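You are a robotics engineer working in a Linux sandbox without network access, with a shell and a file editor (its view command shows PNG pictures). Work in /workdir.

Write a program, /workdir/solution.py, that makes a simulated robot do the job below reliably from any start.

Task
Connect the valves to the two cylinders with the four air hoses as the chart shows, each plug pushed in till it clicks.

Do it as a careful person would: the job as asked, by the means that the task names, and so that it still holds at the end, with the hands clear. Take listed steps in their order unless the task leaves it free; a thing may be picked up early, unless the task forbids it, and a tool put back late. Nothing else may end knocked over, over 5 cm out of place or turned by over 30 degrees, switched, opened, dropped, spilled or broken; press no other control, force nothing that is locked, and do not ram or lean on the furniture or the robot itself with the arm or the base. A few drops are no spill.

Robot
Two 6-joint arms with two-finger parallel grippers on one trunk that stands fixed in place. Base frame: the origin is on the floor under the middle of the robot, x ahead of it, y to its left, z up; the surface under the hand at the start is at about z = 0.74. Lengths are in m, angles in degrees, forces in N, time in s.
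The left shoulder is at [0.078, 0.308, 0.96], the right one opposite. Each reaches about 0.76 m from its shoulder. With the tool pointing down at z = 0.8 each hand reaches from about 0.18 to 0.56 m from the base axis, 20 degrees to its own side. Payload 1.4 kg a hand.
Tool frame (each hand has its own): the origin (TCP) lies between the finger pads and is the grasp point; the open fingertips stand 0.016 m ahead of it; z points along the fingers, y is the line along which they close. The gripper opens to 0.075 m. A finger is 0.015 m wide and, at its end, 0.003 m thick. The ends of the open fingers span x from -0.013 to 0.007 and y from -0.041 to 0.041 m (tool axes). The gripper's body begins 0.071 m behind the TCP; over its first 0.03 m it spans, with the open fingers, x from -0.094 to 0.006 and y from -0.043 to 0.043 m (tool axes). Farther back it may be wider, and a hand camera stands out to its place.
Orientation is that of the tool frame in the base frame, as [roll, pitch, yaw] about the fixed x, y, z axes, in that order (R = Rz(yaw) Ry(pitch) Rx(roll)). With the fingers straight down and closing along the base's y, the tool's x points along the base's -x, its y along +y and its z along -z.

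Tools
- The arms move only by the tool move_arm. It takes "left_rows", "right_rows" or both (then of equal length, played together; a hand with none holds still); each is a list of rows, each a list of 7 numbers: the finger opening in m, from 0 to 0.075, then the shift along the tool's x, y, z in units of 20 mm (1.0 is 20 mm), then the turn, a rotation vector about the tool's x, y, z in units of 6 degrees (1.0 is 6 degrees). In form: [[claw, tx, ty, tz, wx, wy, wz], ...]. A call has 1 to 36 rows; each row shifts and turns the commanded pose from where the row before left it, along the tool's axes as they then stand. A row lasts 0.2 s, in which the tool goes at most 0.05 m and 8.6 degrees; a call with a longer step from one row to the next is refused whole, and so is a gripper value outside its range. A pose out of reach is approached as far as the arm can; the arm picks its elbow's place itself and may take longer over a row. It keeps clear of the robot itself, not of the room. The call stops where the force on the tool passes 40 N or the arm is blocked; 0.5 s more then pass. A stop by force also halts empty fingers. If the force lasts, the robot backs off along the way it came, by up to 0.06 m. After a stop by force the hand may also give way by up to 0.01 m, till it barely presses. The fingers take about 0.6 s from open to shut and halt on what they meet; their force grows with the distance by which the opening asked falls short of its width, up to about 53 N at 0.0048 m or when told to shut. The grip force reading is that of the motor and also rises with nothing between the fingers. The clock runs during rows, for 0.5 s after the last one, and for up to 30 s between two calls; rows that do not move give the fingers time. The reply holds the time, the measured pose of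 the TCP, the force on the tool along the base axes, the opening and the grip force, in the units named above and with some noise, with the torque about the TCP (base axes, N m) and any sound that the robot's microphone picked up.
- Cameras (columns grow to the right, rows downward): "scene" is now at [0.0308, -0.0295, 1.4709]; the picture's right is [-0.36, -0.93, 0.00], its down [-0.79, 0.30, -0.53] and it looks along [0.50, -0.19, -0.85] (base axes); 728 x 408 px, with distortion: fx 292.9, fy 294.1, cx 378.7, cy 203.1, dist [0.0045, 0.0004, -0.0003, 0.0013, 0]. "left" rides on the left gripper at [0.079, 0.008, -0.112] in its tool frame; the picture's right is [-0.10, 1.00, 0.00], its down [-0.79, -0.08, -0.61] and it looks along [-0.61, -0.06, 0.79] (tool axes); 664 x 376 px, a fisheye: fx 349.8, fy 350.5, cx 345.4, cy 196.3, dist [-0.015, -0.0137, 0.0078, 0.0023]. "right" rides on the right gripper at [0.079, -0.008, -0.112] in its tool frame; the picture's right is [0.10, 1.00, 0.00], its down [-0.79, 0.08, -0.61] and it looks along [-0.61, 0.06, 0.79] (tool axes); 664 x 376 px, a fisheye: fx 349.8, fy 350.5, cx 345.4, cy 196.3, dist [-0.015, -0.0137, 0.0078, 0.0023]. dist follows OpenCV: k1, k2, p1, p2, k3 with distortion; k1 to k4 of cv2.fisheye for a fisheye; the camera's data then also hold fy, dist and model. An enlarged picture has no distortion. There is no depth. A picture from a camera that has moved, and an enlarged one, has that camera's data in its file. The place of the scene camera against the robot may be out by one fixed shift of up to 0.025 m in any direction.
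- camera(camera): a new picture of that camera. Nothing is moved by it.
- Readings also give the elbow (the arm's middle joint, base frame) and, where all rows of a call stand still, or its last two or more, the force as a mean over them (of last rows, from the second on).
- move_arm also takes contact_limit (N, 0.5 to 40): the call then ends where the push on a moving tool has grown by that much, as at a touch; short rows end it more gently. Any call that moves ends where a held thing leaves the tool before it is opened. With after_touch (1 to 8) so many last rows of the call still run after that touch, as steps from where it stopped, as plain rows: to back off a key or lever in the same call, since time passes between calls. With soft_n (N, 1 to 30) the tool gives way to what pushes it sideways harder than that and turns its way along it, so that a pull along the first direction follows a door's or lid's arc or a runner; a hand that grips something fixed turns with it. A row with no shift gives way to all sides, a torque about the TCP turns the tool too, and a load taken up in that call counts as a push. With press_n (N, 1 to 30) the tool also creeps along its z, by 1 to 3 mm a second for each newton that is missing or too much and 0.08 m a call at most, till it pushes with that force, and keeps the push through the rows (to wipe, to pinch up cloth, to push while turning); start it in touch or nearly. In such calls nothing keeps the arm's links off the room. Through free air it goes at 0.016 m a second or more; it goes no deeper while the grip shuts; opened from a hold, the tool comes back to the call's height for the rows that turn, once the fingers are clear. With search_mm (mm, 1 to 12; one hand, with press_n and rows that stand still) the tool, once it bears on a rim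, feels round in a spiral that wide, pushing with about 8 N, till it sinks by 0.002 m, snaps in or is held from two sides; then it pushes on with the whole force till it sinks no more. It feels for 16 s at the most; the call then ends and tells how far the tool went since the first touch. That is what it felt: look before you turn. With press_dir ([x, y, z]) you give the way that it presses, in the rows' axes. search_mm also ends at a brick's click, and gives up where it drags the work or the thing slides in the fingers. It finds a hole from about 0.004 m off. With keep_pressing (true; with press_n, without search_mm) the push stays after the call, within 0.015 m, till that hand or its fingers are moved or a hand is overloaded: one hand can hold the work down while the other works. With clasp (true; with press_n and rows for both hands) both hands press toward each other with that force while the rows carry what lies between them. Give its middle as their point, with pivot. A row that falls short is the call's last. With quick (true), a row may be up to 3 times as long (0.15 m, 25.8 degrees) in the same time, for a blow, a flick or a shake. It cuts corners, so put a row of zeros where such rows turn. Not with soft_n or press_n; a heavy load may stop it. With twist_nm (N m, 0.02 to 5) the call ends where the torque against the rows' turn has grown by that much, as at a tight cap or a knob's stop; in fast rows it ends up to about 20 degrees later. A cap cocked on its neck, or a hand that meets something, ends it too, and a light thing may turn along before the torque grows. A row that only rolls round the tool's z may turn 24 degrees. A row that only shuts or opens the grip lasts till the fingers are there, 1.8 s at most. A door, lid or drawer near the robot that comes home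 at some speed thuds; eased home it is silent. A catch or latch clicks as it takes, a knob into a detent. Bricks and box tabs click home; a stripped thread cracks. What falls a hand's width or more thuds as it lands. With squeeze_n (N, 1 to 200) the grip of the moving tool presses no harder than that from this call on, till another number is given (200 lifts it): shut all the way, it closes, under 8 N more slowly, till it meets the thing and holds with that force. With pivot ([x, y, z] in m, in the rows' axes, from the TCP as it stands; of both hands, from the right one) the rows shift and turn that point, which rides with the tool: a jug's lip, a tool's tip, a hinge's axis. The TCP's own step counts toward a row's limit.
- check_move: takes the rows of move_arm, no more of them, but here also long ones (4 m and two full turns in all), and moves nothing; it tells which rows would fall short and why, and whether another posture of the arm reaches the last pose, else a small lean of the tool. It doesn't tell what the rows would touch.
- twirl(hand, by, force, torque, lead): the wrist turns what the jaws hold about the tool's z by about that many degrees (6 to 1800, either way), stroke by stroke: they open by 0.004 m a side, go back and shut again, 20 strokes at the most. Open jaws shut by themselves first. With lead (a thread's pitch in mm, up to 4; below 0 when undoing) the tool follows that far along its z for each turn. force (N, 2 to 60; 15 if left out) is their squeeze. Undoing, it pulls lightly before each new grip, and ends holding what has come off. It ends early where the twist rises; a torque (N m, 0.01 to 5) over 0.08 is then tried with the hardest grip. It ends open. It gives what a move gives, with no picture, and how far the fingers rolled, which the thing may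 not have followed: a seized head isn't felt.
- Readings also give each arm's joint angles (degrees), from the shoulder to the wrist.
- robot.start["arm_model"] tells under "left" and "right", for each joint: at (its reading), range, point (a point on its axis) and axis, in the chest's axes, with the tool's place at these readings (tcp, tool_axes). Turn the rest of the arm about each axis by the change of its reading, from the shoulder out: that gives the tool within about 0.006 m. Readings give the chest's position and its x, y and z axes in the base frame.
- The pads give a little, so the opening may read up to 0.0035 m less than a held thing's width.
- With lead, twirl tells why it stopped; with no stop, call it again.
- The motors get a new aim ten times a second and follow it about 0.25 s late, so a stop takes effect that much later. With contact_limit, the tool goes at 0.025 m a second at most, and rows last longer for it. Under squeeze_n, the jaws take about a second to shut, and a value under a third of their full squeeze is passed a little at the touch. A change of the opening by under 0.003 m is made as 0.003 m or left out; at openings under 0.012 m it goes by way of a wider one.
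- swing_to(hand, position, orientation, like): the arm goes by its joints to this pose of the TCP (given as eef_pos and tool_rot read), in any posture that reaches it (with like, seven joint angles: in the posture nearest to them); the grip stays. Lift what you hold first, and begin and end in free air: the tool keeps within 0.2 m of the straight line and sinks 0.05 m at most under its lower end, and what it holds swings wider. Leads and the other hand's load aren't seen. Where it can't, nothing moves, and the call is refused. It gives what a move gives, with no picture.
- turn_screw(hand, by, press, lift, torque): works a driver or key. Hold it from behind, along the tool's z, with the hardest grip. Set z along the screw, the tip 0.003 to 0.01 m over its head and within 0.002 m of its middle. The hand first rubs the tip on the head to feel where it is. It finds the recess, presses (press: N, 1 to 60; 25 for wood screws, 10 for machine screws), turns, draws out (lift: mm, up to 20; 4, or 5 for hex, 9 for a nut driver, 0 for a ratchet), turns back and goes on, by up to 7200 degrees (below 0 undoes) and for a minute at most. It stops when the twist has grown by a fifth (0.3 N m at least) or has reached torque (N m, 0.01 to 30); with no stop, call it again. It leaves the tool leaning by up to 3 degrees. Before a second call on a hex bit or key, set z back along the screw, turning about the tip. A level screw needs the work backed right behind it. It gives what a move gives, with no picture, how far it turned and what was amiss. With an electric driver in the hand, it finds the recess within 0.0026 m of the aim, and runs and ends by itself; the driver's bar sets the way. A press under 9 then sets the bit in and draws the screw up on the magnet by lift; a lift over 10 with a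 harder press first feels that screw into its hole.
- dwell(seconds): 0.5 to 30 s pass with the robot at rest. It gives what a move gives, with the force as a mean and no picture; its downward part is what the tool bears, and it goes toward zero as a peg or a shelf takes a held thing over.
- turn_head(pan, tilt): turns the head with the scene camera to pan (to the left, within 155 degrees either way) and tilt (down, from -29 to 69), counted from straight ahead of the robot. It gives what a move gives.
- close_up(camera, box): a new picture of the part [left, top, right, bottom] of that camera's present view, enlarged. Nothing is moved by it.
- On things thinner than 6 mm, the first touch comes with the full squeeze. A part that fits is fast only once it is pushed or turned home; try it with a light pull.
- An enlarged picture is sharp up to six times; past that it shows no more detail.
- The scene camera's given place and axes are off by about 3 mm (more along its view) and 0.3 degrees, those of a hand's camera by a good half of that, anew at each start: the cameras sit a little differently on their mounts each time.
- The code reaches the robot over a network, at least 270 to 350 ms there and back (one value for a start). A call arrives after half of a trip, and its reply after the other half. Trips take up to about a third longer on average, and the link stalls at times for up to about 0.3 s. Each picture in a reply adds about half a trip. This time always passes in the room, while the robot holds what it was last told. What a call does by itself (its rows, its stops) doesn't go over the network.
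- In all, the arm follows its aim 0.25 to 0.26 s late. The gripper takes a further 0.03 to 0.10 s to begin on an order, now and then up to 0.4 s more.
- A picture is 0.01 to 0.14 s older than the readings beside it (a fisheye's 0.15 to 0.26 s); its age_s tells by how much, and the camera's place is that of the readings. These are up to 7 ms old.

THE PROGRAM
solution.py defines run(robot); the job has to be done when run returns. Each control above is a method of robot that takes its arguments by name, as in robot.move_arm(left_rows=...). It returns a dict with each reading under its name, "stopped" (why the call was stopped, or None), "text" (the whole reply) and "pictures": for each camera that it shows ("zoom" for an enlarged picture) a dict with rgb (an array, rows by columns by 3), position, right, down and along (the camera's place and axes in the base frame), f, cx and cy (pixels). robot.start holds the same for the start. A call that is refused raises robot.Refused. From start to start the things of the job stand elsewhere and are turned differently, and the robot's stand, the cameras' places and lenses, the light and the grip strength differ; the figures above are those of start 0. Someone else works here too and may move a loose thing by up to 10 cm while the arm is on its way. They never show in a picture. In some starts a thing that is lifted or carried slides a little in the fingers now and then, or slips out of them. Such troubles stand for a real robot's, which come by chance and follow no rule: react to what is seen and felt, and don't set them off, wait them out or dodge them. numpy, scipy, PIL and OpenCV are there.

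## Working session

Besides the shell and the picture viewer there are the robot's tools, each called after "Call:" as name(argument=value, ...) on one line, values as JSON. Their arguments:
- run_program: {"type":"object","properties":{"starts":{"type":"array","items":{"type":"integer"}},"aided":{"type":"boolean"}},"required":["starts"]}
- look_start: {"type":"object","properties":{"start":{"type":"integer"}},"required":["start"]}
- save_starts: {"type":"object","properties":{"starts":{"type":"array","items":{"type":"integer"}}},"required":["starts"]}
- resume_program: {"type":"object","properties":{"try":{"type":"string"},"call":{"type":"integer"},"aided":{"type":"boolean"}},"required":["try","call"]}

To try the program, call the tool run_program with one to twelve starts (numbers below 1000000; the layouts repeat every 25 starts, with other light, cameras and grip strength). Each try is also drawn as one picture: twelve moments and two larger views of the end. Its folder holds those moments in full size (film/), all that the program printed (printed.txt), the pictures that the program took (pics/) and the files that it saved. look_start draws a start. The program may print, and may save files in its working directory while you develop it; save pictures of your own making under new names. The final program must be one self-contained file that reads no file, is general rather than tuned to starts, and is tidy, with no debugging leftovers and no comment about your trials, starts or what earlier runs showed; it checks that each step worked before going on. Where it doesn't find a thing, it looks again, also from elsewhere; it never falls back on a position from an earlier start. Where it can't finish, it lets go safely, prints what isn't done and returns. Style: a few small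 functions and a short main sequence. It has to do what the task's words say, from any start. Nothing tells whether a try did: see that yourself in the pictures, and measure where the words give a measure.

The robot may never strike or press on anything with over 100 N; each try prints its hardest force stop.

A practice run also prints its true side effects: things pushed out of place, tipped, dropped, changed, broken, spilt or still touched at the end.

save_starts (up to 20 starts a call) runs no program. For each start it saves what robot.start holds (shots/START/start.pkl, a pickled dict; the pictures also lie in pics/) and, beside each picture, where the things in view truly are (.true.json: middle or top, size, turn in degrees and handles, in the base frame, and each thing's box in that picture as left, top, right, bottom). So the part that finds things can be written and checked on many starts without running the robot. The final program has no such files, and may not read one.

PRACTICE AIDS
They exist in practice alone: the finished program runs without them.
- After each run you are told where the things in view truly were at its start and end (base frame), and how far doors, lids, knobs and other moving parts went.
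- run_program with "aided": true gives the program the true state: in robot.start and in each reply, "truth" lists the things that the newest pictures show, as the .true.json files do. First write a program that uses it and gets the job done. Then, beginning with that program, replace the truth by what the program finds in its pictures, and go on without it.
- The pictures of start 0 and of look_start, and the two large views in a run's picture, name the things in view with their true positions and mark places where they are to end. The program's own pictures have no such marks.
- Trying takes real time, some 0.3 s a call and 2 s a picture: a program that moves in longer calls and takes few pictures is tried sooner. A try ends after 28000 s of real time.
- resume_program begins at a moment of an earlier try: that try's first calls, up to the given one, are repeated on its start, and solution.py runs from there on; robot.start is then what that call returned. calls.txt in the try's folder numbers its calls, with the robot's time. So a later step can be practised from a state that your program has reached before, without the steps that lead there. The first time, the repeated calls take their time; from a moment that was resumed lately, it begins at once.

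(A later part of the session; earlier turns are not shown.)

Call:
run_program(starts=[21,1,5,16,2,11,3,7])

```text
start 21: the program ran to its end; ended at 782 s after 386 calls; force stops 0; side effects: none; picture: runs/029_start21/film.png
truly, at the start (base frame, m): blue air hose middle [0.555, 0.345, 0.744]; blue hose plug middle [0.395, 0.258, 0.749], turned 142.0 degrees; blue hose plug middle [0.737, 0.329, 0.749], turned -118.0 degrees; black air hose middle [0.604, -0.348, 0.744]; black hose plug middle [0.433, -0.286, 0.749], turned 47.0 degrees; black hose plug middle [0.782, -0.306, 0.749], turned -53.0 degrees; yellow air hose middle [0.549, 0.432, 0.744]; yellow hose plug middle [0.382, 0.359, 0.749], turned 137.0 degrees; yellow hose plug middle [0.728, 0.4, 0.749], turned -123.0 degrees; red air hose middle [0.508, -0.408, 0.744]; red hose plug middle [0.358, -0.305, 0.749], turned 32.0 degrees; red hose plug middle [0.69, -0.412, 0.749], turned -68.0 degrees
truly, at the end (base frame, m): blue air hose middle [0.372, 0.129, 0.77]; blue hose plug middle [0.467, 0.035, 0.782], turned -90.0 degrees; blue hose plug middle [0.466, 0.225, 0.782], turned -89.0 degrees; black air hose middle [0.368, 0.052, 0.763]; black hose plug middle [0.467, 0.12, 0.782], turned -90.0 degrees; black hose plug middle [0.467, -0.015, 0.782], turned -90.0 degrees; yellow air hose middle [0.379, -0.177, 0.769]; yellow hose plug middle [0.467, -0.29, 0.782], turned -90.0 degrees; yellow hose plug middle [0.467, -0.065, 0.782], turned -90.0 degrees; red air hose middle [0.363, -0.157, 0.77]; red hose plug middle [0.467, -0.115, 0.782], turned -91.0 degrees; red hose plug middle [0.467, -0.2, 0.782], turned -89.0 degrees
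386 All eight plugs clicked in.

start 1: the program ran to its end; ended at 786 s after 370 calls; force stops 0; side effects: none; picture: runs/029_start1/film.png
truly, at the start (base frame, m): blue air hose middle [0.584, 0.285, 0.744]; blue hose plug middle [0.412, 0.223, 0.749], turned 133.0 degrees; black air hose middle [0.594, -0.435, 0.744]; black hose plug middle [0.413, -0.417, 0.749], turned 61.0 degrees; yellow air hose middle [0.541, 0.397, 0.744]; yellow hose plug middle [0.36, 0.374, 0.749], turned 120.0 degrees; yellow hose plug middle [0.704, 0.315, 0.749], turned -140.0 degrees; red air hose middle [0.457, -0.494, 0.744]; red hose plug middle [0.309, -0.388, 0.749], turned 31.0 degrees; red hose plug middle [0.639, -0.501, 0.749], turned -69.0 degrees
truly, at the end (base frame, m): blue air hose middle [0.372, 0.13, 0.772]; blue hose plug middle [0.467, 0.035, 0.782], turned -90.0 degrees; blue hose plug middle [0.467, 0.225, 0.782], turned -91.0 degrees; black air hose middle [0.367, 0.052, 0.767]; black hose plug middle [0.467, 0.12, 0.782], turned -91.0 degrees; black hose plug middle [0.467, -0.015, 0.782], turned -89.0 degrees; yellow air hose middle [0.379, -0.177, 0.768]; yellow hose plug middle [0.466, -0.29, 0.782], turned -90.0 degrees; yellow hose plug middle [0.467, -0.065, 0.782], turned -90.0 degrees; red air hose middle [0.363, -0.157, 0.77]; red hose plug middle [0.467, -0.115, 0.782], turned -91.0 degrees; red hose plug middle [0.467, -0.2, 0.782], turned -89.0 degrees
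370 All eight plugs clicked in.

start 5: the program ran to its end; ended at 1304 s after 631 calls; force stops 0; side effects: none; picture: runs/029_start5/film.png
truly, at the start (base frame, m): blue air hose middle [0.583, 0.408, 0.749]; blue hose plug middle [0.43, 0.313, 0.749], turned 146.0 degrees; blue hose plug middle [0.767, 0.406, 0.749], turned -115.0 degrees; black air hose middle [0.566, -0.324, 0.744]; black hose plug middle [0.397, -0.254, 0.749], turned 44.0 degrees; black hose plug middle [0.745, -0.29, 0.749], turned -56.0 degrees; yellow air hose middle [0.491, 0.507, 0.744]; yellow hose plug middle [0.314, 0.459, 0.749], turned 128.0 degrees; yellow hose plug middle [0.663, 0.449, 0.749], turned -132.0 degrees; red air hose middle [0.513, -0.421, 0.744]; red hose plug middle [0.336, -0.376, 0.749], turned 52.0 degrees; red hose plug middle [0.685, -0.361, 0.749], turned -48.0 degrees
truly, at the end (base frame, m): blue air hose middle [0.343, 0.239, 0.758]; blue hose plug middle [0.467, 0.135, 0.782], turned -90.0 degrees; blue hose plug middle [0.333, 0.417, 0.749], turned -24.0 degrees; black air hose middle [0.417, 0.116, 0.794]; black hose plug middle [0.467, 0.22, 0.782], turned -90.0 degrees; black hose plug middle [0.466, 0.085, 0.782], turned -89.0 degrees; yellow air hose middle [0.355, -0.08, 0.76]; yellow hose plug middle [0.467, -0.19, 0.782], turned -91.0 degrees; yellow hose plug middle [0.393, 0.081, 0.749], turned -44.0 degrees; red air hose middle [0.371, -0.043, 0.76]; red hose plug middle [0.467, -0.015, 0.782], turned -91.0 degrees; red hose plug middle [0.467, -0.1, 0.782], turned -89.0 degrees; gauge beam middle [0.498, -0.728, 0.748], turned 0.0 degrees
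299 The yellow hose: the plug didn't click into port 3.
355 The yellow hose: the plug didn't click into port 3.
362 The yellow hose: the fingers didn't close on the hose.
418 The yellow hose: the plug didn't click into port 3.
425 The yellow hose: the fingers didn't close on the hose.
502 The blue hose: the plug didn't click into port 1.
591 The blue hose: the plug didn't click into port A.
601 The blue hose: the fingers stand on something.
608 The blue hose: the fingers didn't close on the hose.
619 The blue hose: the fingers didn't close on the blue plug's body.
626 The blue hose: the fingers didn't close on the hose.
631 Not done: no hose in port A, 3.

start 16: the program ran to its end; ended at 776 s after 360 calls; force stops 0; side effects: none; picture: runs/029_start16/film.png
truly, at the start (base frame, m): blue air hose middle [0.583, 0.417, 0.744]; blue hose plug middle [0.41, 0.358, 0.749], turned 132.0 degrees; blue hose plug middle [0.759, 0.371, 0.749], turned -128.0 degrees; black air hose middle [0.61, -0.358, 0.744]; black hose plug middle [0.432, -0.317, 0.749], turned 54.0 degrees; black hose plug middle [0.78, -0.295, 0.749], turned -46.0 degrees; yellow air hose middle [0.488, 0.471, 0.744]; yellow hose plug middle [0.326, 0.386, 0.749], turned 141.0 degrees; yellow hose plug middle [0.669, 0.452, 0.749], turned -119.0 degrees; red air hose middle [0.569, -0.468, 0.744]; red hose plug middle [0.39, -0.432, 0.749], turned 55.0 degrees; red hose plug middle [0.738, -0.4, 0.749], turned -45.0 degrees
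truly, at the end (base frame, m): blue air hose middle [0.372, 0.18, 0.77]; blue hose plug middle [0.467, 0.085, 0.782], turned -90.0 degrees; blue hose plug middle [0.467, 0.275, 0.782], turned -90.0 degrees; black air hose middle [0.367, 0.102, 0.766]; black hose plug middle [0.467, 0.17, 0.782], turned -91.0 degrees; black hose plug middle [0.467, 0.035, 0.782], turned -89.0 degrees; yellow air hose middle [0.379, -0.128, 0.768]; yellow hose plug middle [0.466, -0.24, 0.782], turned -90.0 degrees; yellow hose plug middle [0.467, -0.015, 0.782], turned -90.0 degrees; red air hose middle [0.363, -0.107, 0.769]; red hose plug middle [0.467, -0.065, 0.782], turned -91.0 degrees; red hose plug middle [0.467, -0.15, 0.782], turned -90.0 degrees; gauge beam middle [0.498, -0.778, 0.748], turned 0.0 degrees
360 All eight plugs clicked in.

start 2: the program ran to its end; ended at 776 s after 367 calls; force stops 0; side effects: none; picture: runs/029_start2/film.png
truly, at the start (base frame, m): blue air hose middle [0.592, 0.273, 0.746]; blue hose plug middle [0.441, 0.177, 0.749], turned 148.0 degrees; blue hose plug middle [0.772, 0.258, 0.749], turned -120.0 degrees; black air hose middle [0.47, -0.384, 0.75]; black hose plug middle [0.319, -0.284, 0.749], turned 33.0 degrees; black hose plug middle [0.653, -0.385, 0.749], turned -67.0 degrees; yellow air hose middle [0.519, 0.256, 0.744]; yellow hose plug middle [0.352, 0.192, 0.749], turned 137.0 degrees; yellow hose plug middle [0.695, 0.209, 0.749], turned -128.0 degrees; red air hose middle [0.597, -0.464, 0.744]; red hose plug middle [0.431, -0.389, 0.749], turned 42.0 degrees; red hose plug middle [0.777, -0.436, 0.749], turned -58.0 degrees
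truly, at the end (base frame, m): blue air hose middle [0.371, 0.079, 0.775]; blue hose plug middle [0.467, -0.015, 0.782], turned -90.0 degrees; blue hose plug middle [0.467, 0.175, 0.782], turned -90.0 degrees; black air hose middle [0.366, 0.004, 0.77]; black hose plug middle [0.467, 0.07, 0.782], turned -91.0 degrees; black hose plug middle [0.467, -0.066, 0.782], turned -89.0 degrees; yellow air hose middle [0.378, -0.226, 0.772]; yellow hose plug middle [0.467, -0.34, 0.782], turned -92.0 degrees; yellow hose plug middle [0.467, -0.115, 0.782], turned -90.0 degrees; red air hose middle [0.366, -0.201, 0.763]; red hose plug middle [0.467, -0.165, 0.782], turned -91.0 degrees; red hose plug middle [0.467, -0.251, 0.782], turned -88.0 degrees
236 The yellow hose: the yellow plug is not where it was.
243 The yellow hose: the yellow plug is not where it was.
367 All eight plugs clicked in.

start 11: the program ran to its end; ended at 612 s after 285 calls; force stops 0; side effects: blue hose a on the floor; picture: runs/029_start11/film.png
truly, at the start (base frame, m): blue air hose middle [0.63, 0.304, 0.746]; blue hose plug middle [0.45, 0.279, 0.749], turned 122.0 degrees; blue hose plug middle [0.792, 0.223, 0.749], turned -141.0 degrees; black air hose middle [0.53, -0.423, 0.747]; black hose plug middle [0.385, -0.321, 0.749], turned 29.0 degrees; black hose plug middle [0.705, -0.404, 0.749], turned -55.0 degrees; yellow air hose middle [0.573, 0.279, 0.744]; yellow hose plug middle [0.427, 0.166, 0.749], turned 151.0 degrees; yellow hose plug middle [0.759, 0.319, 0.749], turned -91.0 degrees; red air hose middle [0.486, -0.398, 0.744]; red hose plug middle [0.322, -0.318, 0.749], turned 38.0 degrees; red hose plug middle [0.671, -0.382, 0.749],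 turned -66.0 degrees
truly, at the end (base frame, m): blue air hose middle [0.308, 0.103, 0.03]; blue hose plug middle [0.484, 0.117, 0.009], turned 70.0 degrees; blue hose plug middle [0.183, -0.02, 0.055], turned -19.0 degrees; black air hose middle [0.366, 0.002, 0.769]; black hose plug middle [0.467, 0.07, 0.782], turned -91.0 degrees; black hose plug middle [0.467, -0.065, 0.782], turned -90.0 degrees; yellow air hose middle [0.379, -0.227, 0.77]; yellow hose plug middle [0.467, -0.34, 0.782], turned -90.0 degrees; yellow hose plug middle [0.467, -0.115, 0.782], turned -90.0 degrees; red air hose middle [0.363, -0.208, 0.771]; red hose plug middle [0.467, -0.165, 0.782], turned -91.0 degrees; red hose plug middle [0.467, -0.25, 0.782], turned -89.0 degrees
273 The blue hose: it is not in sight.
275 The blue hose: it is not in sight.
277 The blue hose: it is not in sight.
279 The blue hose: it is not in sight.
281 The blue hose: it is not in sight.
285 Not done: no hose in port A, 1.

start 3: the program ran to its end; ended at 806 s after 370 calls; force stops 0; side effects: none; picture: runs/029_start3/film.png
truly, at the start (base frame, m): blue air hose middle [0.489, 0.307, 0.744]; blue hose plug middle [0.319, 0.241, 0.749], turned 135.0 degrees; blue hose plug middle [0.667, 0.269, 0.749], turned -126.0 degrees; black air hose middle [0.574, -0.382, 0.744]; black hose plug middle [0.396, -0.342, 0.749], turned 54.0 degrees; black hose plug middle [0.745, -0.318, 0.749], turned -46.0 degrees; yellow air hose middle [0.594, 0.431, 0.744]; yellow hose plug middle [0.411, 0.428, 0.749], turned 114.0 degrees; yellow hose plug middle [0.747, 0.332, 0.749], turned -146.0 degrees; red air hose middle [0.491, -0.484, 0.744]; red hose plug middle [0.322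, -0.415, 0.749], turned 45.0 degrees; red hose plug middle [0.67, -0.448, 0.749], turned -55.0 degrees
truly, at the end (base frame, m): blue air hose middle [0.372, 0.13, 0.771]; blue hose plug middle [0.467, 0.035, 0.782], turned -90.0 degrees; blue hose plug middle [0.467, 0.225, 0.782], turned -90.0 degrees; black air hose middle [0.367, 0.052, 0.767]; black hose plug middle [0.467, 0.12, 0.782], turned -90.0 degrees; black hose plug middle [0.467, -0.015, 0.782], turned -89.0 degrees; yellow air hose middle [0.378, -0.178, 0.772]; yellow hose plug middle [0.467, -0.29, 0.782], turned -90.0 degrees; yellow hose plug middle [0.467, -0.065, 0.782], turned -90.0 degrees; red air hose middle [0.364, -0.157, 0.765]; red hose plug middle [0.467, -0.115, 0.782], turned -91.0 degrees; red hose plug middle [0.467, -0.2, 0.782], turned -89.0 degrees
203 The yellow hose: the yellow plug is not where it was.
370 All eight plugs clicked in.

start 7: the program ran to its end; ended at 697 s after 315 calls; force stops 0; side effects: none; picture: runs/029_start7/film.png
truly, at the start (base frame, m): blue air hose middle [0.491, 0.178, 0.744]; blue hose plug middle [0.34, 0.075, 0.749], turned 147.0 degrees; blue hose plug middle [0.672, 0.181, 0.749], turned -112.0 degrees; black air hose middle [0.608, -0.484, 0.744]; black hose plug middle [0.436, -0.423, 0.749], turned 47.0 degrees; black hose plug middle [0.785, -0.439, 0.749], turned -53.0 degrees; yellow air hose middle [0.461, 0.295, 0.744]; yellow hose plug middle [0.311, 0.191, 0.749], turned 148.0 degrees; yellow hose plug middle [0.643, 0.298, 0.749], turned -112.0 degrees; red air hose middle [0.497, -0.559, 0.744]; red hose plug middle [0.324, -0.499, 0.749], turned 48.0 degrees; red hose plug middle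 [0.678, -0.521, 0.749], turned -58.0 degrees
truly, at the end (base frame, m): blue air hose middle [0.371, 0.081, 0.77]; blue hose plug middle [0.467, -0.015, 0.782], turned -90.0 degrees; blue hose plug middle [0.467, 0.175, 0.782], turned -90.0 degrees; black air hose middle [0.367, 0.002, 0.764]; black hose plug middle [0.467, 0.07, 0.782], turned -90.0 degrees; black hose plug middle [0.467, -0.065, 0.782], turned -90.0 degrees; yellow air hose middle [0.379, -0.227, 0.768]; yellow hose plug middle [0.467, -0.34, 0.782], turned -90.0 degrees; yellow hose plug middle [0.467, -0.115, 0.782], turned -91.0 degrees; red air hose middle [0.363, -0.207, 0.769]; red hose plug middle [0.467, -0.165, 0.782], turned -91.0 degrees; red hose plug middle [0.467, -0.25, 0.782], turned -89.0 degrees
315 All eight plugs clicked in.
```

```bash
cd /workdir && ls runs | tail -12 && wc -l src/*.py && cat src/a_geometry.py src/c_arm.py
```

```text
025_start21
026_start21
027_start21
028_start21
029_start1
029_start11
029_start16
029_start2
029_start21
029_start3
029_start5
029_start7
  108 src/a_geometry.py
  278 src/b_vision.py
  134 src/c_arm.py
   96 src/d_table.py
  156 src/e_handling.py
  227 src/f_job.py
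   37 src/z_debug.py
 1036 total
"""Connects the valves to the two cylinders with the four air hoses, as the chart shows.

The head camera reads the chart and maps the table. The hand cameras guide every grasp and
every insertion, by fitting the known shapes of plug and ports to their pictures.
Poses are 4 x 4 matrices; lengths are in m and angles in degrees.
"""
import collections
import itertools
import re

import cv2
import numpy as np
from numpy.linalg import inv, norm
from scipy import ndimage
from scipy.interpolate import interp1d
from scipy.sparse import csgraph
from scipy.spatial import cKDTree, distance
from scipy.spatial.transform import Rotation

# The rig (cylinders and valves): origin on the table below the middle of the port faces,
# x into the ports, y to the left.
PORT_Y = {"A": 0.265, "B": 0.160, "1": 0.075, "2": 0.025,
          "3": -0.025, "4": -0.075, "C": -0.160, "D": -0.250}
PORT_Z, HOLE_R = 0.042, 0.00445
BLOCK_X, BLOCK_Z = 0.0164, 0.076
FRONT_LABEL = (0.010, 0.0546, 0.0727)       # half width, from z, to z
TOP_LABEL = (0.011, 0.0188, 0.0388)         # half width, from x, to x
RIG_BOXES = np.array([[(0.005, 0.100), (-0.285, 0.300), (0.000, 0.010)],     # base plates
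                      [(0.016, 0.100), (-0.267, 0.282), (0.000, 0.078)],     # cylinders, valves
                      [(0.000, 0.020), (-0.260, 0.275), (0.032, 0.052)],     # ports
                      [(0.025, 0.057), (-0.322, 0.337), (0.026, 0.058)]])    # rods and knobs
TABLE_Z = 0.74

# A plug: origin at the middle of its coloured body, x toward the tip.
BODY_R, BODY_X = 0.008, 0.011
TAIL_R, TAIL_X = 0.0048, -0.017
NUT_R, NUT_X = 0.010, 0.019
STEM_R, TIP_X = 0.004, 0.033
LYING_Z, HOSE_R = 0.0087, 0.003
HOSE_SPAN = 0.29        # from plug to plug, when the hose lies in its own curve
COLOURS = ("blue", "black", "yellow", "red")

# The arms.
ROW_UNITS = np.repeat([0.02, np.radians(6)], 3)
STIFFNESS = np.array([70, 80, 80, 10, 10, 25])      # N m per radian, from the shoulder out
JOINT_SPARE = np.array([5, 5, 17, 5, 5, 3])
OPEN, CARRY_Z, SAFE_Z = 0.034, 0.07, 0.14
SNAG_N, PULL_N = 8, 4


# ---------------------------------------------------------------- geometry

def frame(position=(0, 0, 0), yaw=0.0, pitch=0.0, roll=0.0):
    pose = np.eye(4)
    pose[:3, :3] = Rotation.from_euler("ZYX", [yaw, pitch, roll], degrees=True).as_matrix()
    pose[:3, 3] = position
    return pose


def from_axes(position, axes):
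    pose = np.eye(4)
    pose[:3, :3], pose[:3, 3] = np.transpose(axes), position
    return pose


def angles(pose):
    return Rotation.from_matrix(pose[:3, :3]).as_euler("ZYX", degrees=True)


def apply(pose, points):
    return np.asarray(points) @ pose[:3, :3].T + pose[:3, 3]


def shifted(pose, by):
    return from_axes(by, np.eye(3)) @ pose


def nudged(pose, step):
    """The pose after a shift and a rotation vector (radians) along its own axes."""
    return pose @ from_axes(step[:3], cv2.Rodrigues(step[3:])[0].T)


def step_between(start, end):
    change = inv(start) @ end
    return np.r_[change[:3, 3], cv2.Rodrigues(change[:3, :3])[0].ravel()]


def unit(vector):
    return vector / norm(vector)


def wrap(angle):
    return (angle + 180) % 360 - 180


def grid(*axes):
    return np.stack(np.meshgrid(*axes, indexing="ij"), -1).reshape(-1, len(axes))


def span(reach, step):
    return np.arange(-round(reach / step), round(reach / step) + 1) * step


def ring(x, radius, count):
    turn = np.linspace(0, 2 * np.pi, count, endpoint=False)
    return np.c_[np.full(count, x), radius * np.cos(turn), radius * np.sin(turn)]


# ---------------------------------------------------------------- the arms

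class Setback(Exception):
    """A step didn't work; the table is looked at anew before anything else is tried."""


def require(condition, otherwise):
    if not condition:
        raise Setback(otherwise)


def close_up(robot, camera, direction, times):
    """An enlarged picture round a direction that is given in the camera's axes."""
    lens = robot.start["pictures"][camera]
    off_axis = np.arctan2(norm(direction[:2]), direction[2])
    radius = lens["f"] * (off_axis if lens.get("model") == "fisheye" else np.tan(off_axis))
    size = np.array(lens["rgb"].shape[1::-1])
    half = size / times / 2
    middle = np.clip([lens["cx"], lens["cy"]] + radius * unit(direction[:2]), half, size - half)
    box = [int(round(edge)) for edge in (*(middle - half), *(middle + half))]
    return robot.close_up(camera=camera, box=box)["pictures"]["zoom"]


def tool(position, yaw=0.0, tilt=0.0):
    """The hand with its fingers down, heading along yaw, the fingertips tilted ahead."""
    return frame(position, yaw, 180 - tilt)


def heading(hand):
    return np.degrees(np.arctan2(-hand[0, 1], hand[1, 1]))


class Arm:
    """One arm. Its methods take and give poses in the frame `origin`, the rig's once it is known."""

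    def __init__(self, robot, side):
        self.robot, self.side, self.sign = robot, side, 1 if side == "left" else -1
        self.origin, self.clicked = np.eye(4), False
        self.read(robot.start)
        self.aim, self.opening = self.reading, OPEN
        self.camera = View(robot.start["pictures"][side], self.reading)
        model = robot.start["arm_model"][side]
        self.chest = from_axes(robot.start["chest position"], robot.start["chest axes"])
        self.hand = from_axes(model["tcp"], model["tool_axes"])
        real = np.any(model["axis"], axis=1)
        self.axes, self.pivots = np.array(model["axis"])[real], np.array(model["point"])[real]
        self.zero, self.limits = np.radians(model["at"])[real], np.radians(model["range"])[real]

    def read(self, reply):
        self.reading = frame(reply[self.side + "_eef_pos"], *reply[self.side + "_tool_rot"][::-1])
        self.gap = reply[self.side + "_finger_gap"]
        self.force = np.array(reply[self.side + "_wrist_force"])  #D
        self.clicked |= bool(re.search("heard:.*(snap|click)", reply["text"]))

    @property
    def holding(self):
        return self.opening == 0 and self.gap > 0.002

    @property
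    def pose(self):
        return inv(self.origin) @ self.reading

    def forward(self, joints):
        """The hand's pose at these joint angles, and its Jacobian."""
        link, axes, pivots = inv(self.origin) @ self.chest, [], []
        for axis, pivot, angle in zip(self.axes, self.pivots, joints - self.zero):
            axes.append(link[:3, :3] @ axis)
            pivots.append(apply(link, pivot))
            turn = cv2.Rodrigues(axis * angle)[0]
            link = link @ from_axes(pivot - turn @ pivot, turn.T)
        hand = link @ self.hand
        return hand, np.hstack([np.cross(axes, hand[:3, 3] - pivots), axes]).T

    def joints(self, hand):
        """The joint angles for this pose, or None if it isn't well within reach."""
        joints = np.radians([0, 30, 100, 45, 90, 0])
        for _ in range(15):
            now, jacobian = self.forward(joints)
            miss = (step_between(now, hand).reshape(2, 3) @ now[:3, :3].T).ravel()
            if np.abs(miss).max() < 1e-4:
                spare = np.degrees(np.minimum(joints - self.limits[:, 0], self.limits[:, 1] - joints))
                return joints if (spare > JOINT_SPARE).all() else None
            step = jacobian.T @ np.linalg.solve(jacobian @ jacobian.T + 1e-4 * np.eye(6), miss)
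            joints += step * min(1, 0.7 / np.abs(step).max())
        return None

    def reaches(self, hand):
        clear_of_trunk = apply(self.origin @ hand, self.camera.eye)[0] > 0.20
        return clear_of_trunk and self.joints(hand) is not None

    def pushing(self, hand, force):
        """The aim at which the soft joints keep this pose while they push with this force."""
        joints = self.joints(hand)
        require(joints is not None, f"the {self.side} arm can't reach the port")
        return self.forward(joints + force @ self.forward(joints)[1][:3] / STIFFNESS)[0]

    def move(self, *poses, speed=0.15, opening=None, rest=0, may_stop=False, **options):
        """Goes through these poses, and tells whether it got to the end."""
        self.opening = self.opening if opening is None else opening
        steps = []
        for pose in poses:
            whole = step_between(self.aim, self.origin @ pose)
            count = max(1, int(np.ceil(max(norm(whole[:3]) / speed / 0.2, norm(whole[3:]) / 0.12))))
            way = [nudged(self.aim, whole * k / count) for k in range(count + 1)]
            steps += [step_between(a, b) for a, b in zip(way, way[1:])]
            self.aim = way[-1]
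        rows = [[self.opening, *(step / ROW_UNITS).tolist()] for step in steps + [np.zeros(6)] * rest]
        for first in range(0, len(rows), 36):
            reply = self.robot.move_arm(**{self.side + "_rows": rows[first:first + 36]}, **options)
            self.read(reply)
            if reply["stopped"] or "out of reach" in reply["text"]:
                self.aim = self.reading
                require(may_stop, f"the {self.side} arm: {reply['stopped'] or 'out of reach'}")
                return False
        return True

    def look(self, point, times):
        direction = self.camera.axes @ (apply(inv(self.pose), point) - self.camera.eye)
        return View(close_up(self.robot, self.side, direction, times), self.origin)

    def travel(self, goal, height, **options):
        """Goes up to a height, across, and down to the goal; the wrist turns by way of ahead."""
        start, end = (shifted(p, (0, 0, max(0, height - p[2, 3]))) for p in (self.pose, goal))
        middle = tool((start + end)[:3, 3] / 2, (heading(start) + heading(end)) / 2,
                      np.degrees(np.arcsin(-(start + end)[2, 0] / 2)))
        self.move(start, middle, end, goal, **options)

    def park(self):
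        """Goes aside, out of the head camera's view."""
        aside = inv(self.origin) @ tool((0.2, self.sign * 0.56, 1.0))
        if norm(step_between(self.pose, aside)[:3]) > 0.02:
            self.travel(aside, SAFE_Z, speed=0.2, opening=max(self.opening, 0.025))
```

```bash
cd /workdir && cat src/d_table.py src/e_handling.py
```

```text
# ---------------------------------------------------------------- seeing the table

def from_above(views):
    """Joins pictures from the head camera into one that looks straight down, a pixel a mm."""
    eye, width, height = views[0].eye, 1400, 460
    above = {"position": eye, "right": (0, -1, 0), "down": (-1, 0, 0), "along": (0, 0, -1),
             "f": 1000 * eye[2], "cx": width / 2 - 1000 * eye[1], "cy": 160 - 1000 * eye[0]}
    pixels = grid(np.arange(height), np.arange(width))[:, ::-1]
    points = View({**above, "rgb": np.ones((1, 1, 3))}).on_level(pixels, 0).reshape(height, width, 3)
    layers = np.array([np.dstack([sample(view.rgb[..., k], view.project(points)) for k in range(3)])
                       for view in views])
    return View({**above, "rgb": 200 * np.nansum(layers, 0) / np.isfinite(layers).sum(0).clip(1)})


def larger_than(mask, area):
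    labels, _ = ndimage.label(mask, np.ones((3, 3)))
    return mask & (np.bincount(labels.ravel()) > area)[labels]


def filled_hull(shape, pixels):
    return cv2.fillConvexPoly(np.zeros(shape, np.uint8), cv2.convexHull(np.int32(pixels)), 1) > 0


def trace(points, start):
    """A line through the points of a hose, from near this start to the farthest bit that is seen."""
    cells = np.unique(np.round(points / 0.004), axis=0) * 0.004
    nodes = np.array([points[near].mean(0) for near in cKDTree(points).query_ball_point(cells, 0.01)])
    apart = distance.cdist(nodes, nodes)
    costs = np.where(apart < 0.04, apart * np.maximum(1, apart / 0.008) + 1e-6, 0)
    far, before = csgraph.dijkstra(costs, indices=norm(nodes - start, axis=1).argmin(),
                                   return_predecessors=True)
    path = [np.nan_to_num(far, posinf=-1).argmax()]
    while before[path[-1]] >= 0:
        path.append(before[path[-1]])
    return nodes[path[::-1]]


class Table:
    """The hoses on the table, in the rig's frame, as the head camera sees them."""

    def __init__(self, views):
        self.view = view = from_above(views)
        shape = view.grey.shape
        white = ndimage.binary_opening(view.grey > 0.7, iterations=8)
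        top = filled_hull(shape, np.argwhere(larger_than(white, 15000))[:, ::-1])
        for box in RIG_BOXES:
            top &= ~filled_hull(shape, view.project(grid(*box)))
        top = ndimage.binary_erosion(top, iterations=4)
        self.edge = self.points(top)[:, 0].min()
        self.masks = {colour: ndimage.binary_closing(view.mask(colour), iterations=3) for colour in COLOURS}
        self.hoses = {colour: larger_than(self.masks[colour] & top, 90) for colour in COLOURS}
        self.plugs = {colour: self.find_plugs(self.hoses[colour]) for colour in COLOURS}

    def find_plugs(self, mask):
        """The poses of the plugs that lie loose."""
        view, plugs = self.view, []
        field = edge_field(-0.1 * mask, 1.2)
        labels, count = ndimage.label(ndimage.distance_transform_edt(mask) > 5.5)
        for label in range(1, count + 1):
            places = self.points(labels == label, LYING_Z)
            poses = [frame(places.mean(0), yaw) for yaw in range(0, 360, 5)]
            pose, score = search_outline(view, field, colour_outline, poses, places - places.mean(0))[0]
            seated = view.project(np.array([(-NUT_X, y, PORT_Z) for y in PORT_Y.values()]))
            if score > 0.47 and norm(seated - view.project(pose[:3, 3]), axis=1).min() > 12:
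                plugs.append(pose)
        return plugs

    def points(self, mask, height=HOSE_R):
        return self.view.on_level(np.argwhere(mask)[:, ::-1], height)

    def ports(self, colour):
        """The ports that have a plug of this colour in them."""
        body = grid(np.arange(-0.029, -0.018, 0.002), span(0.004, 0.002), [PORT_Z])
        return {name for name, y in PORT_Y.items()
                if sample(self.masks[colour], self.view.project(body + (0, y, 0))).mean() > 0.6}

    def loose_end(self, colour, side, anchor):
        """A hose's leading plug (None if it isn't seen), and points along the hose up to there."""
        points, plugs = self.points(self.hoses[colour]), self.plugs[colour]
        require(len(points), "it is not in sight")
        trailing = np.array([1, 0.7 * side, 0])
        path = trace(points, (-0.04, PORT_Y[anchor], 0) if anchor else points[(points @ trailing).argmax()])
        if not anchor:
            plugs = [plug for plug in plugs if plug[:3, 3] @ trailing < (points @ trailing).min() + 0.1]
        return min(plugs, key=lambda plug: plug[:3, 3] @ trailing, default=None), path

    def room(self, colour):
        """A function that tells how far some points are from all hoses and plugs of other colours."""
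        metal = grid(np.arange(BODY_X, TIP_X, 0.002), span(BODY_R, 0.002), [0])
        others = [other for other in COLOURS if other != colour]
        taken = [self.points(self.hoses[other]) for other in others]
        taken += [apply(plug, metal) for other in others for plug in self.plugs[other]]
        tree = cKDTree(np.vstack(taken)[:, :2])
        return lambda points: tree.query(points[:, :2])[0].min()


# ---------------------------------------------------------------- handling a plug

# Grips: the hand's pose in the plug's frame. Only the first one can push a plug in.
GRIP = tool((-0.011, 0, 0.012), 0, 25)
OTHER_GRIPS = [tool((0.001, 0, 0.012), 180, 15), tool((0.001, 0, 0.012), 180, 27),
               tool((0.000, 0, 0.012), 180, 0), tool((-0.010, 0, 0.012), 0, 10)]
TIP = frame((TIP_X, 0, 0))
FINGER_PRINTS = grid(span(0.009, 0.003), [-0.020, -0.015, -0.010, 0.010, 0.015, 0.020], [0])


def raised(pose, height):
    return shifted(pose, (0, 0, height))


def port_pose(name):
    return frame((0, PORT_Y[name], PORT_Z))


def grasp(arm, hand, leeway):
    """Lowers the hand to this pose, eases off if the fingers stand on the table, and shuts them."""
    above = raised(hand, 0.004 + leeway)
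    arm.move(above, speed=0.06)
    aim = shifted(hand, above[:3, 3] - arm.pose[:3, 3])
    arm.move(aim, speed=0.04)
    short = max(0, arm.pose[2, 3] - hand[2, 3])
    log("  down", show(inv(hand) @ arm.pose), round(short * 1000, 1), arm.force)  #D
    require(short < 0.006 + leeway, "the fingers stand on something")
    arm.move(raised(aim, short), opening=0, rest=4)
    log("  gap", arm.gap, arm.force)  #D


def pick_plug(arm, colour, plug, grip, opening):
    hand = plug @ grip
    arm.travel(raised(hand, 0.04), SAFE_Z, opening=OPEN)
    for times, reach in ((3, 0.03), (4, 0.008)):
        plug, hits = find_loose_plug(arm.look(plug[:3, 3], times), colour, plug, reach)
        log("  loose", show(plug), round(hits))  #D
        require(hits > 65, f"the {colour} plug is not where it was")
        yaw, pitch, _ = angles(plug)
        hand = frame(plug[:3, 3], yaw, np.clip(pitch, -5, 12)) @ grip
        arm.move(raised(hand, 0.015), speed=0.06, opening=opening)
    grasp(arm, hand, 0)
    if arm.gap > 0.016 and grip is GRIP:        # on the nut
        arm.move(opening=opening, rest=1)
        grasp(arm, shifted(hand, -0.004 * plug[:3, 0]), 0)
    require(0.013 < arm.gap < 0.016, f"the fingers didn't close on the {colour} plug's body")


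def pick_hose(arm, hand):
    arm.travel(raised(hand, 0.03), SAFE_Z, opening=OPEN)
    grasp(arm, hand, 0.012)
    require(0.002 < arm.gap < 0.008, "the fingers didn't close on the hose")


def carry(arm, hand):
    """Draws the hose along, low over the table; stops if it catches."""
    arm.travel(hand, CARRY_Z, contact_limit=SNAG_N)


def touch_down(arm):
    arm.move(raised(arm.pose, LYING_Z + 0.011 - arm.pose[2, 3]), contact_limit=5, may_stop=True)


def set_down(arm):
    touch_down(arm)
    log("  set down", arm.force)  #D
    arm.move(opening=OPEN, rest=1)


def see_tip(arm, tip):
    """Where the held plug's tip is in the hand's frame, and the view that showed it."""
    plug = arm.pose @ tip @ inv(TIP)
    view = arm.look(apply(plug, (0.03, 0, 0.005)), 3.6)
    plug, hits = find_held_plug(view, plug)
    log("  held", show(GRIP @ inv(arm.pose) @ plug), round(hits), arm.gap)  #D
    require(hits > 60, "the plug can't be seen in the fingers")
    return inv(arm.pose) @ plug @ TIP, view


def creep(arm, port, tip, depths, lead):
    """Advances the tip along the port's axis. lead, which offsets the joints' friction, is learnt."""
    for depth in depths:
        goal = port @ frame((depth, 0, 0)) @ inv(tip)
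        arm.move(nudged(goal, lead), speed=0.04)
        log("    creep", depth, show(inv(port) @ arm.pose @ tip), (lead[:3] * 1000).round(1))  #D
        lead = lead + 0.5 * step_between(arm.pose, goal)
    return lead


def push(arm, aim, force):
    """Builds up a push along the ports and eases it off again."""
    shares = (0.25, 0.5, 0.75, 1, 1, 1, 1, 0.5, 0)
    if not arm.move(*[arm.pushing(aim, np.array([force * share, 0, 0])) for share in shares],
                    speed=0.12, soft_n=30, may_stop=True):
        arm.move(aim)
    require(arm.gap > 0.01, "the plug left the fingers")


def plug_in(arm, name):
    """Lines the held plug up with a port, pushes it till it clicks and tries it with a light pull."""
    expected, tip = port_pose(name), inv(GRIP) @ TIP
    outline = rig_outline(expected[:3, 3])
    carry(arm, expected @ frame((-0.03, 0, 0.022)) @ inv(tip))
    port, hits = find_port(arm.look(expected[:3, 3], 1.3), expected, 0.022)
    log("  port", name, show(inv(expected) @ port), round(hits))  #D
    require(hits > 120, f"port {name} can't be seen")
    tip, _ = see_tip(arm, tip)
    for force, up in ((24, 0), (27, 0.001), (30, -0.001)):
        lead = creep(arm, port, tip, (-0.021, -0.017, -0.014, -0.011), np.zeros(6))
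        port, hits = fit_outline(arm.look(port[:3, 3], 1.3), outline, port, (0.003,) * 3 + (0.5,) * 3,
                                 (0.005, 0.004, 0.003, 0.002, 0.001))
        log("  port", name, show(inv(expected) @ port), round(hits))  #D
        tip, view = see_tip(arm, tip)
        port, hits = fit_outline(view, outline, port, (0.0005,) * 3 + (0.1,) * 3, (0.002, 0.001, 0.0005))
        log("  port", name, show(inv(expected) @ port), round(hits))  #D
        lead = creep(arm, raised(port, up), tip, (-0.008, -0.005, -0.002), lead)

        def aim(depth):
            return nudged(port @ frame((depth, 0, up)) @ inv(tip), lead)

        def depth():
            return (inv(port) @ arm.pose @ tip)[0, 3]

        arm.clicked = False
        arm.move(aim(0.010), speed=0.015)
        log("  touch", show(inv(port) @ arm.pose @ tip), arm.force)  #D
        push(arm, aim(0.018), 13)
        log("  13 N", show(inv(port) @ arm.pose @ tip), arm.force, arm.clicked)  #D
        if not arm.clicked and depth() > 0.007:
            push(arm, aim(0.018), force)
            log("  push", force, show(inv(port) @ arm.pose @ tip), arm.force, arm.clicked)  #D
        if arm.clicked:
            home = depth()
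            arm.move(arm.pushing(aim(home), np.array([-PULL_N, 0, 0])), speed=0.04)
            log("  pull", show(inv(port) @ arm.pose @ tip), arm.force)  #D
            if depth() > home - 0.011:
                arm.move(aim(home - 0.002), speed=0.04)
                arm.move(opening=0.028, rest=1)
                arm.move(shifted(arm.pose, (-0.01, 0, 0.04)), speed=0.06)
                return
        arm.look(apply(arm.pose @ tip, (0, 0, 0.005)), 3.6)  #D
        draw_out(arm)
    raise Setback(f"the plug didn't click into port {name}")


def draw_out(arm):
    """Takes a plug that hasn't clicked straight out of its port."""
    start = arm.pose
    arm.move(arm.pushing(shifted(start, (-0.02, 0, 0)), np.array([-PULL_N, 0, 0])), speed=0.04)
    log("  draw out", show(inv(start) @ arm.pose), arm.force)  #D
    if arm.pose[0, 3] > start[0, 3] - 0.016:
        arm.move(start, speed=0.04)
        arm.move(opening=0.028, rest=1)
        raise Setback("the plug sticks in its port")
```

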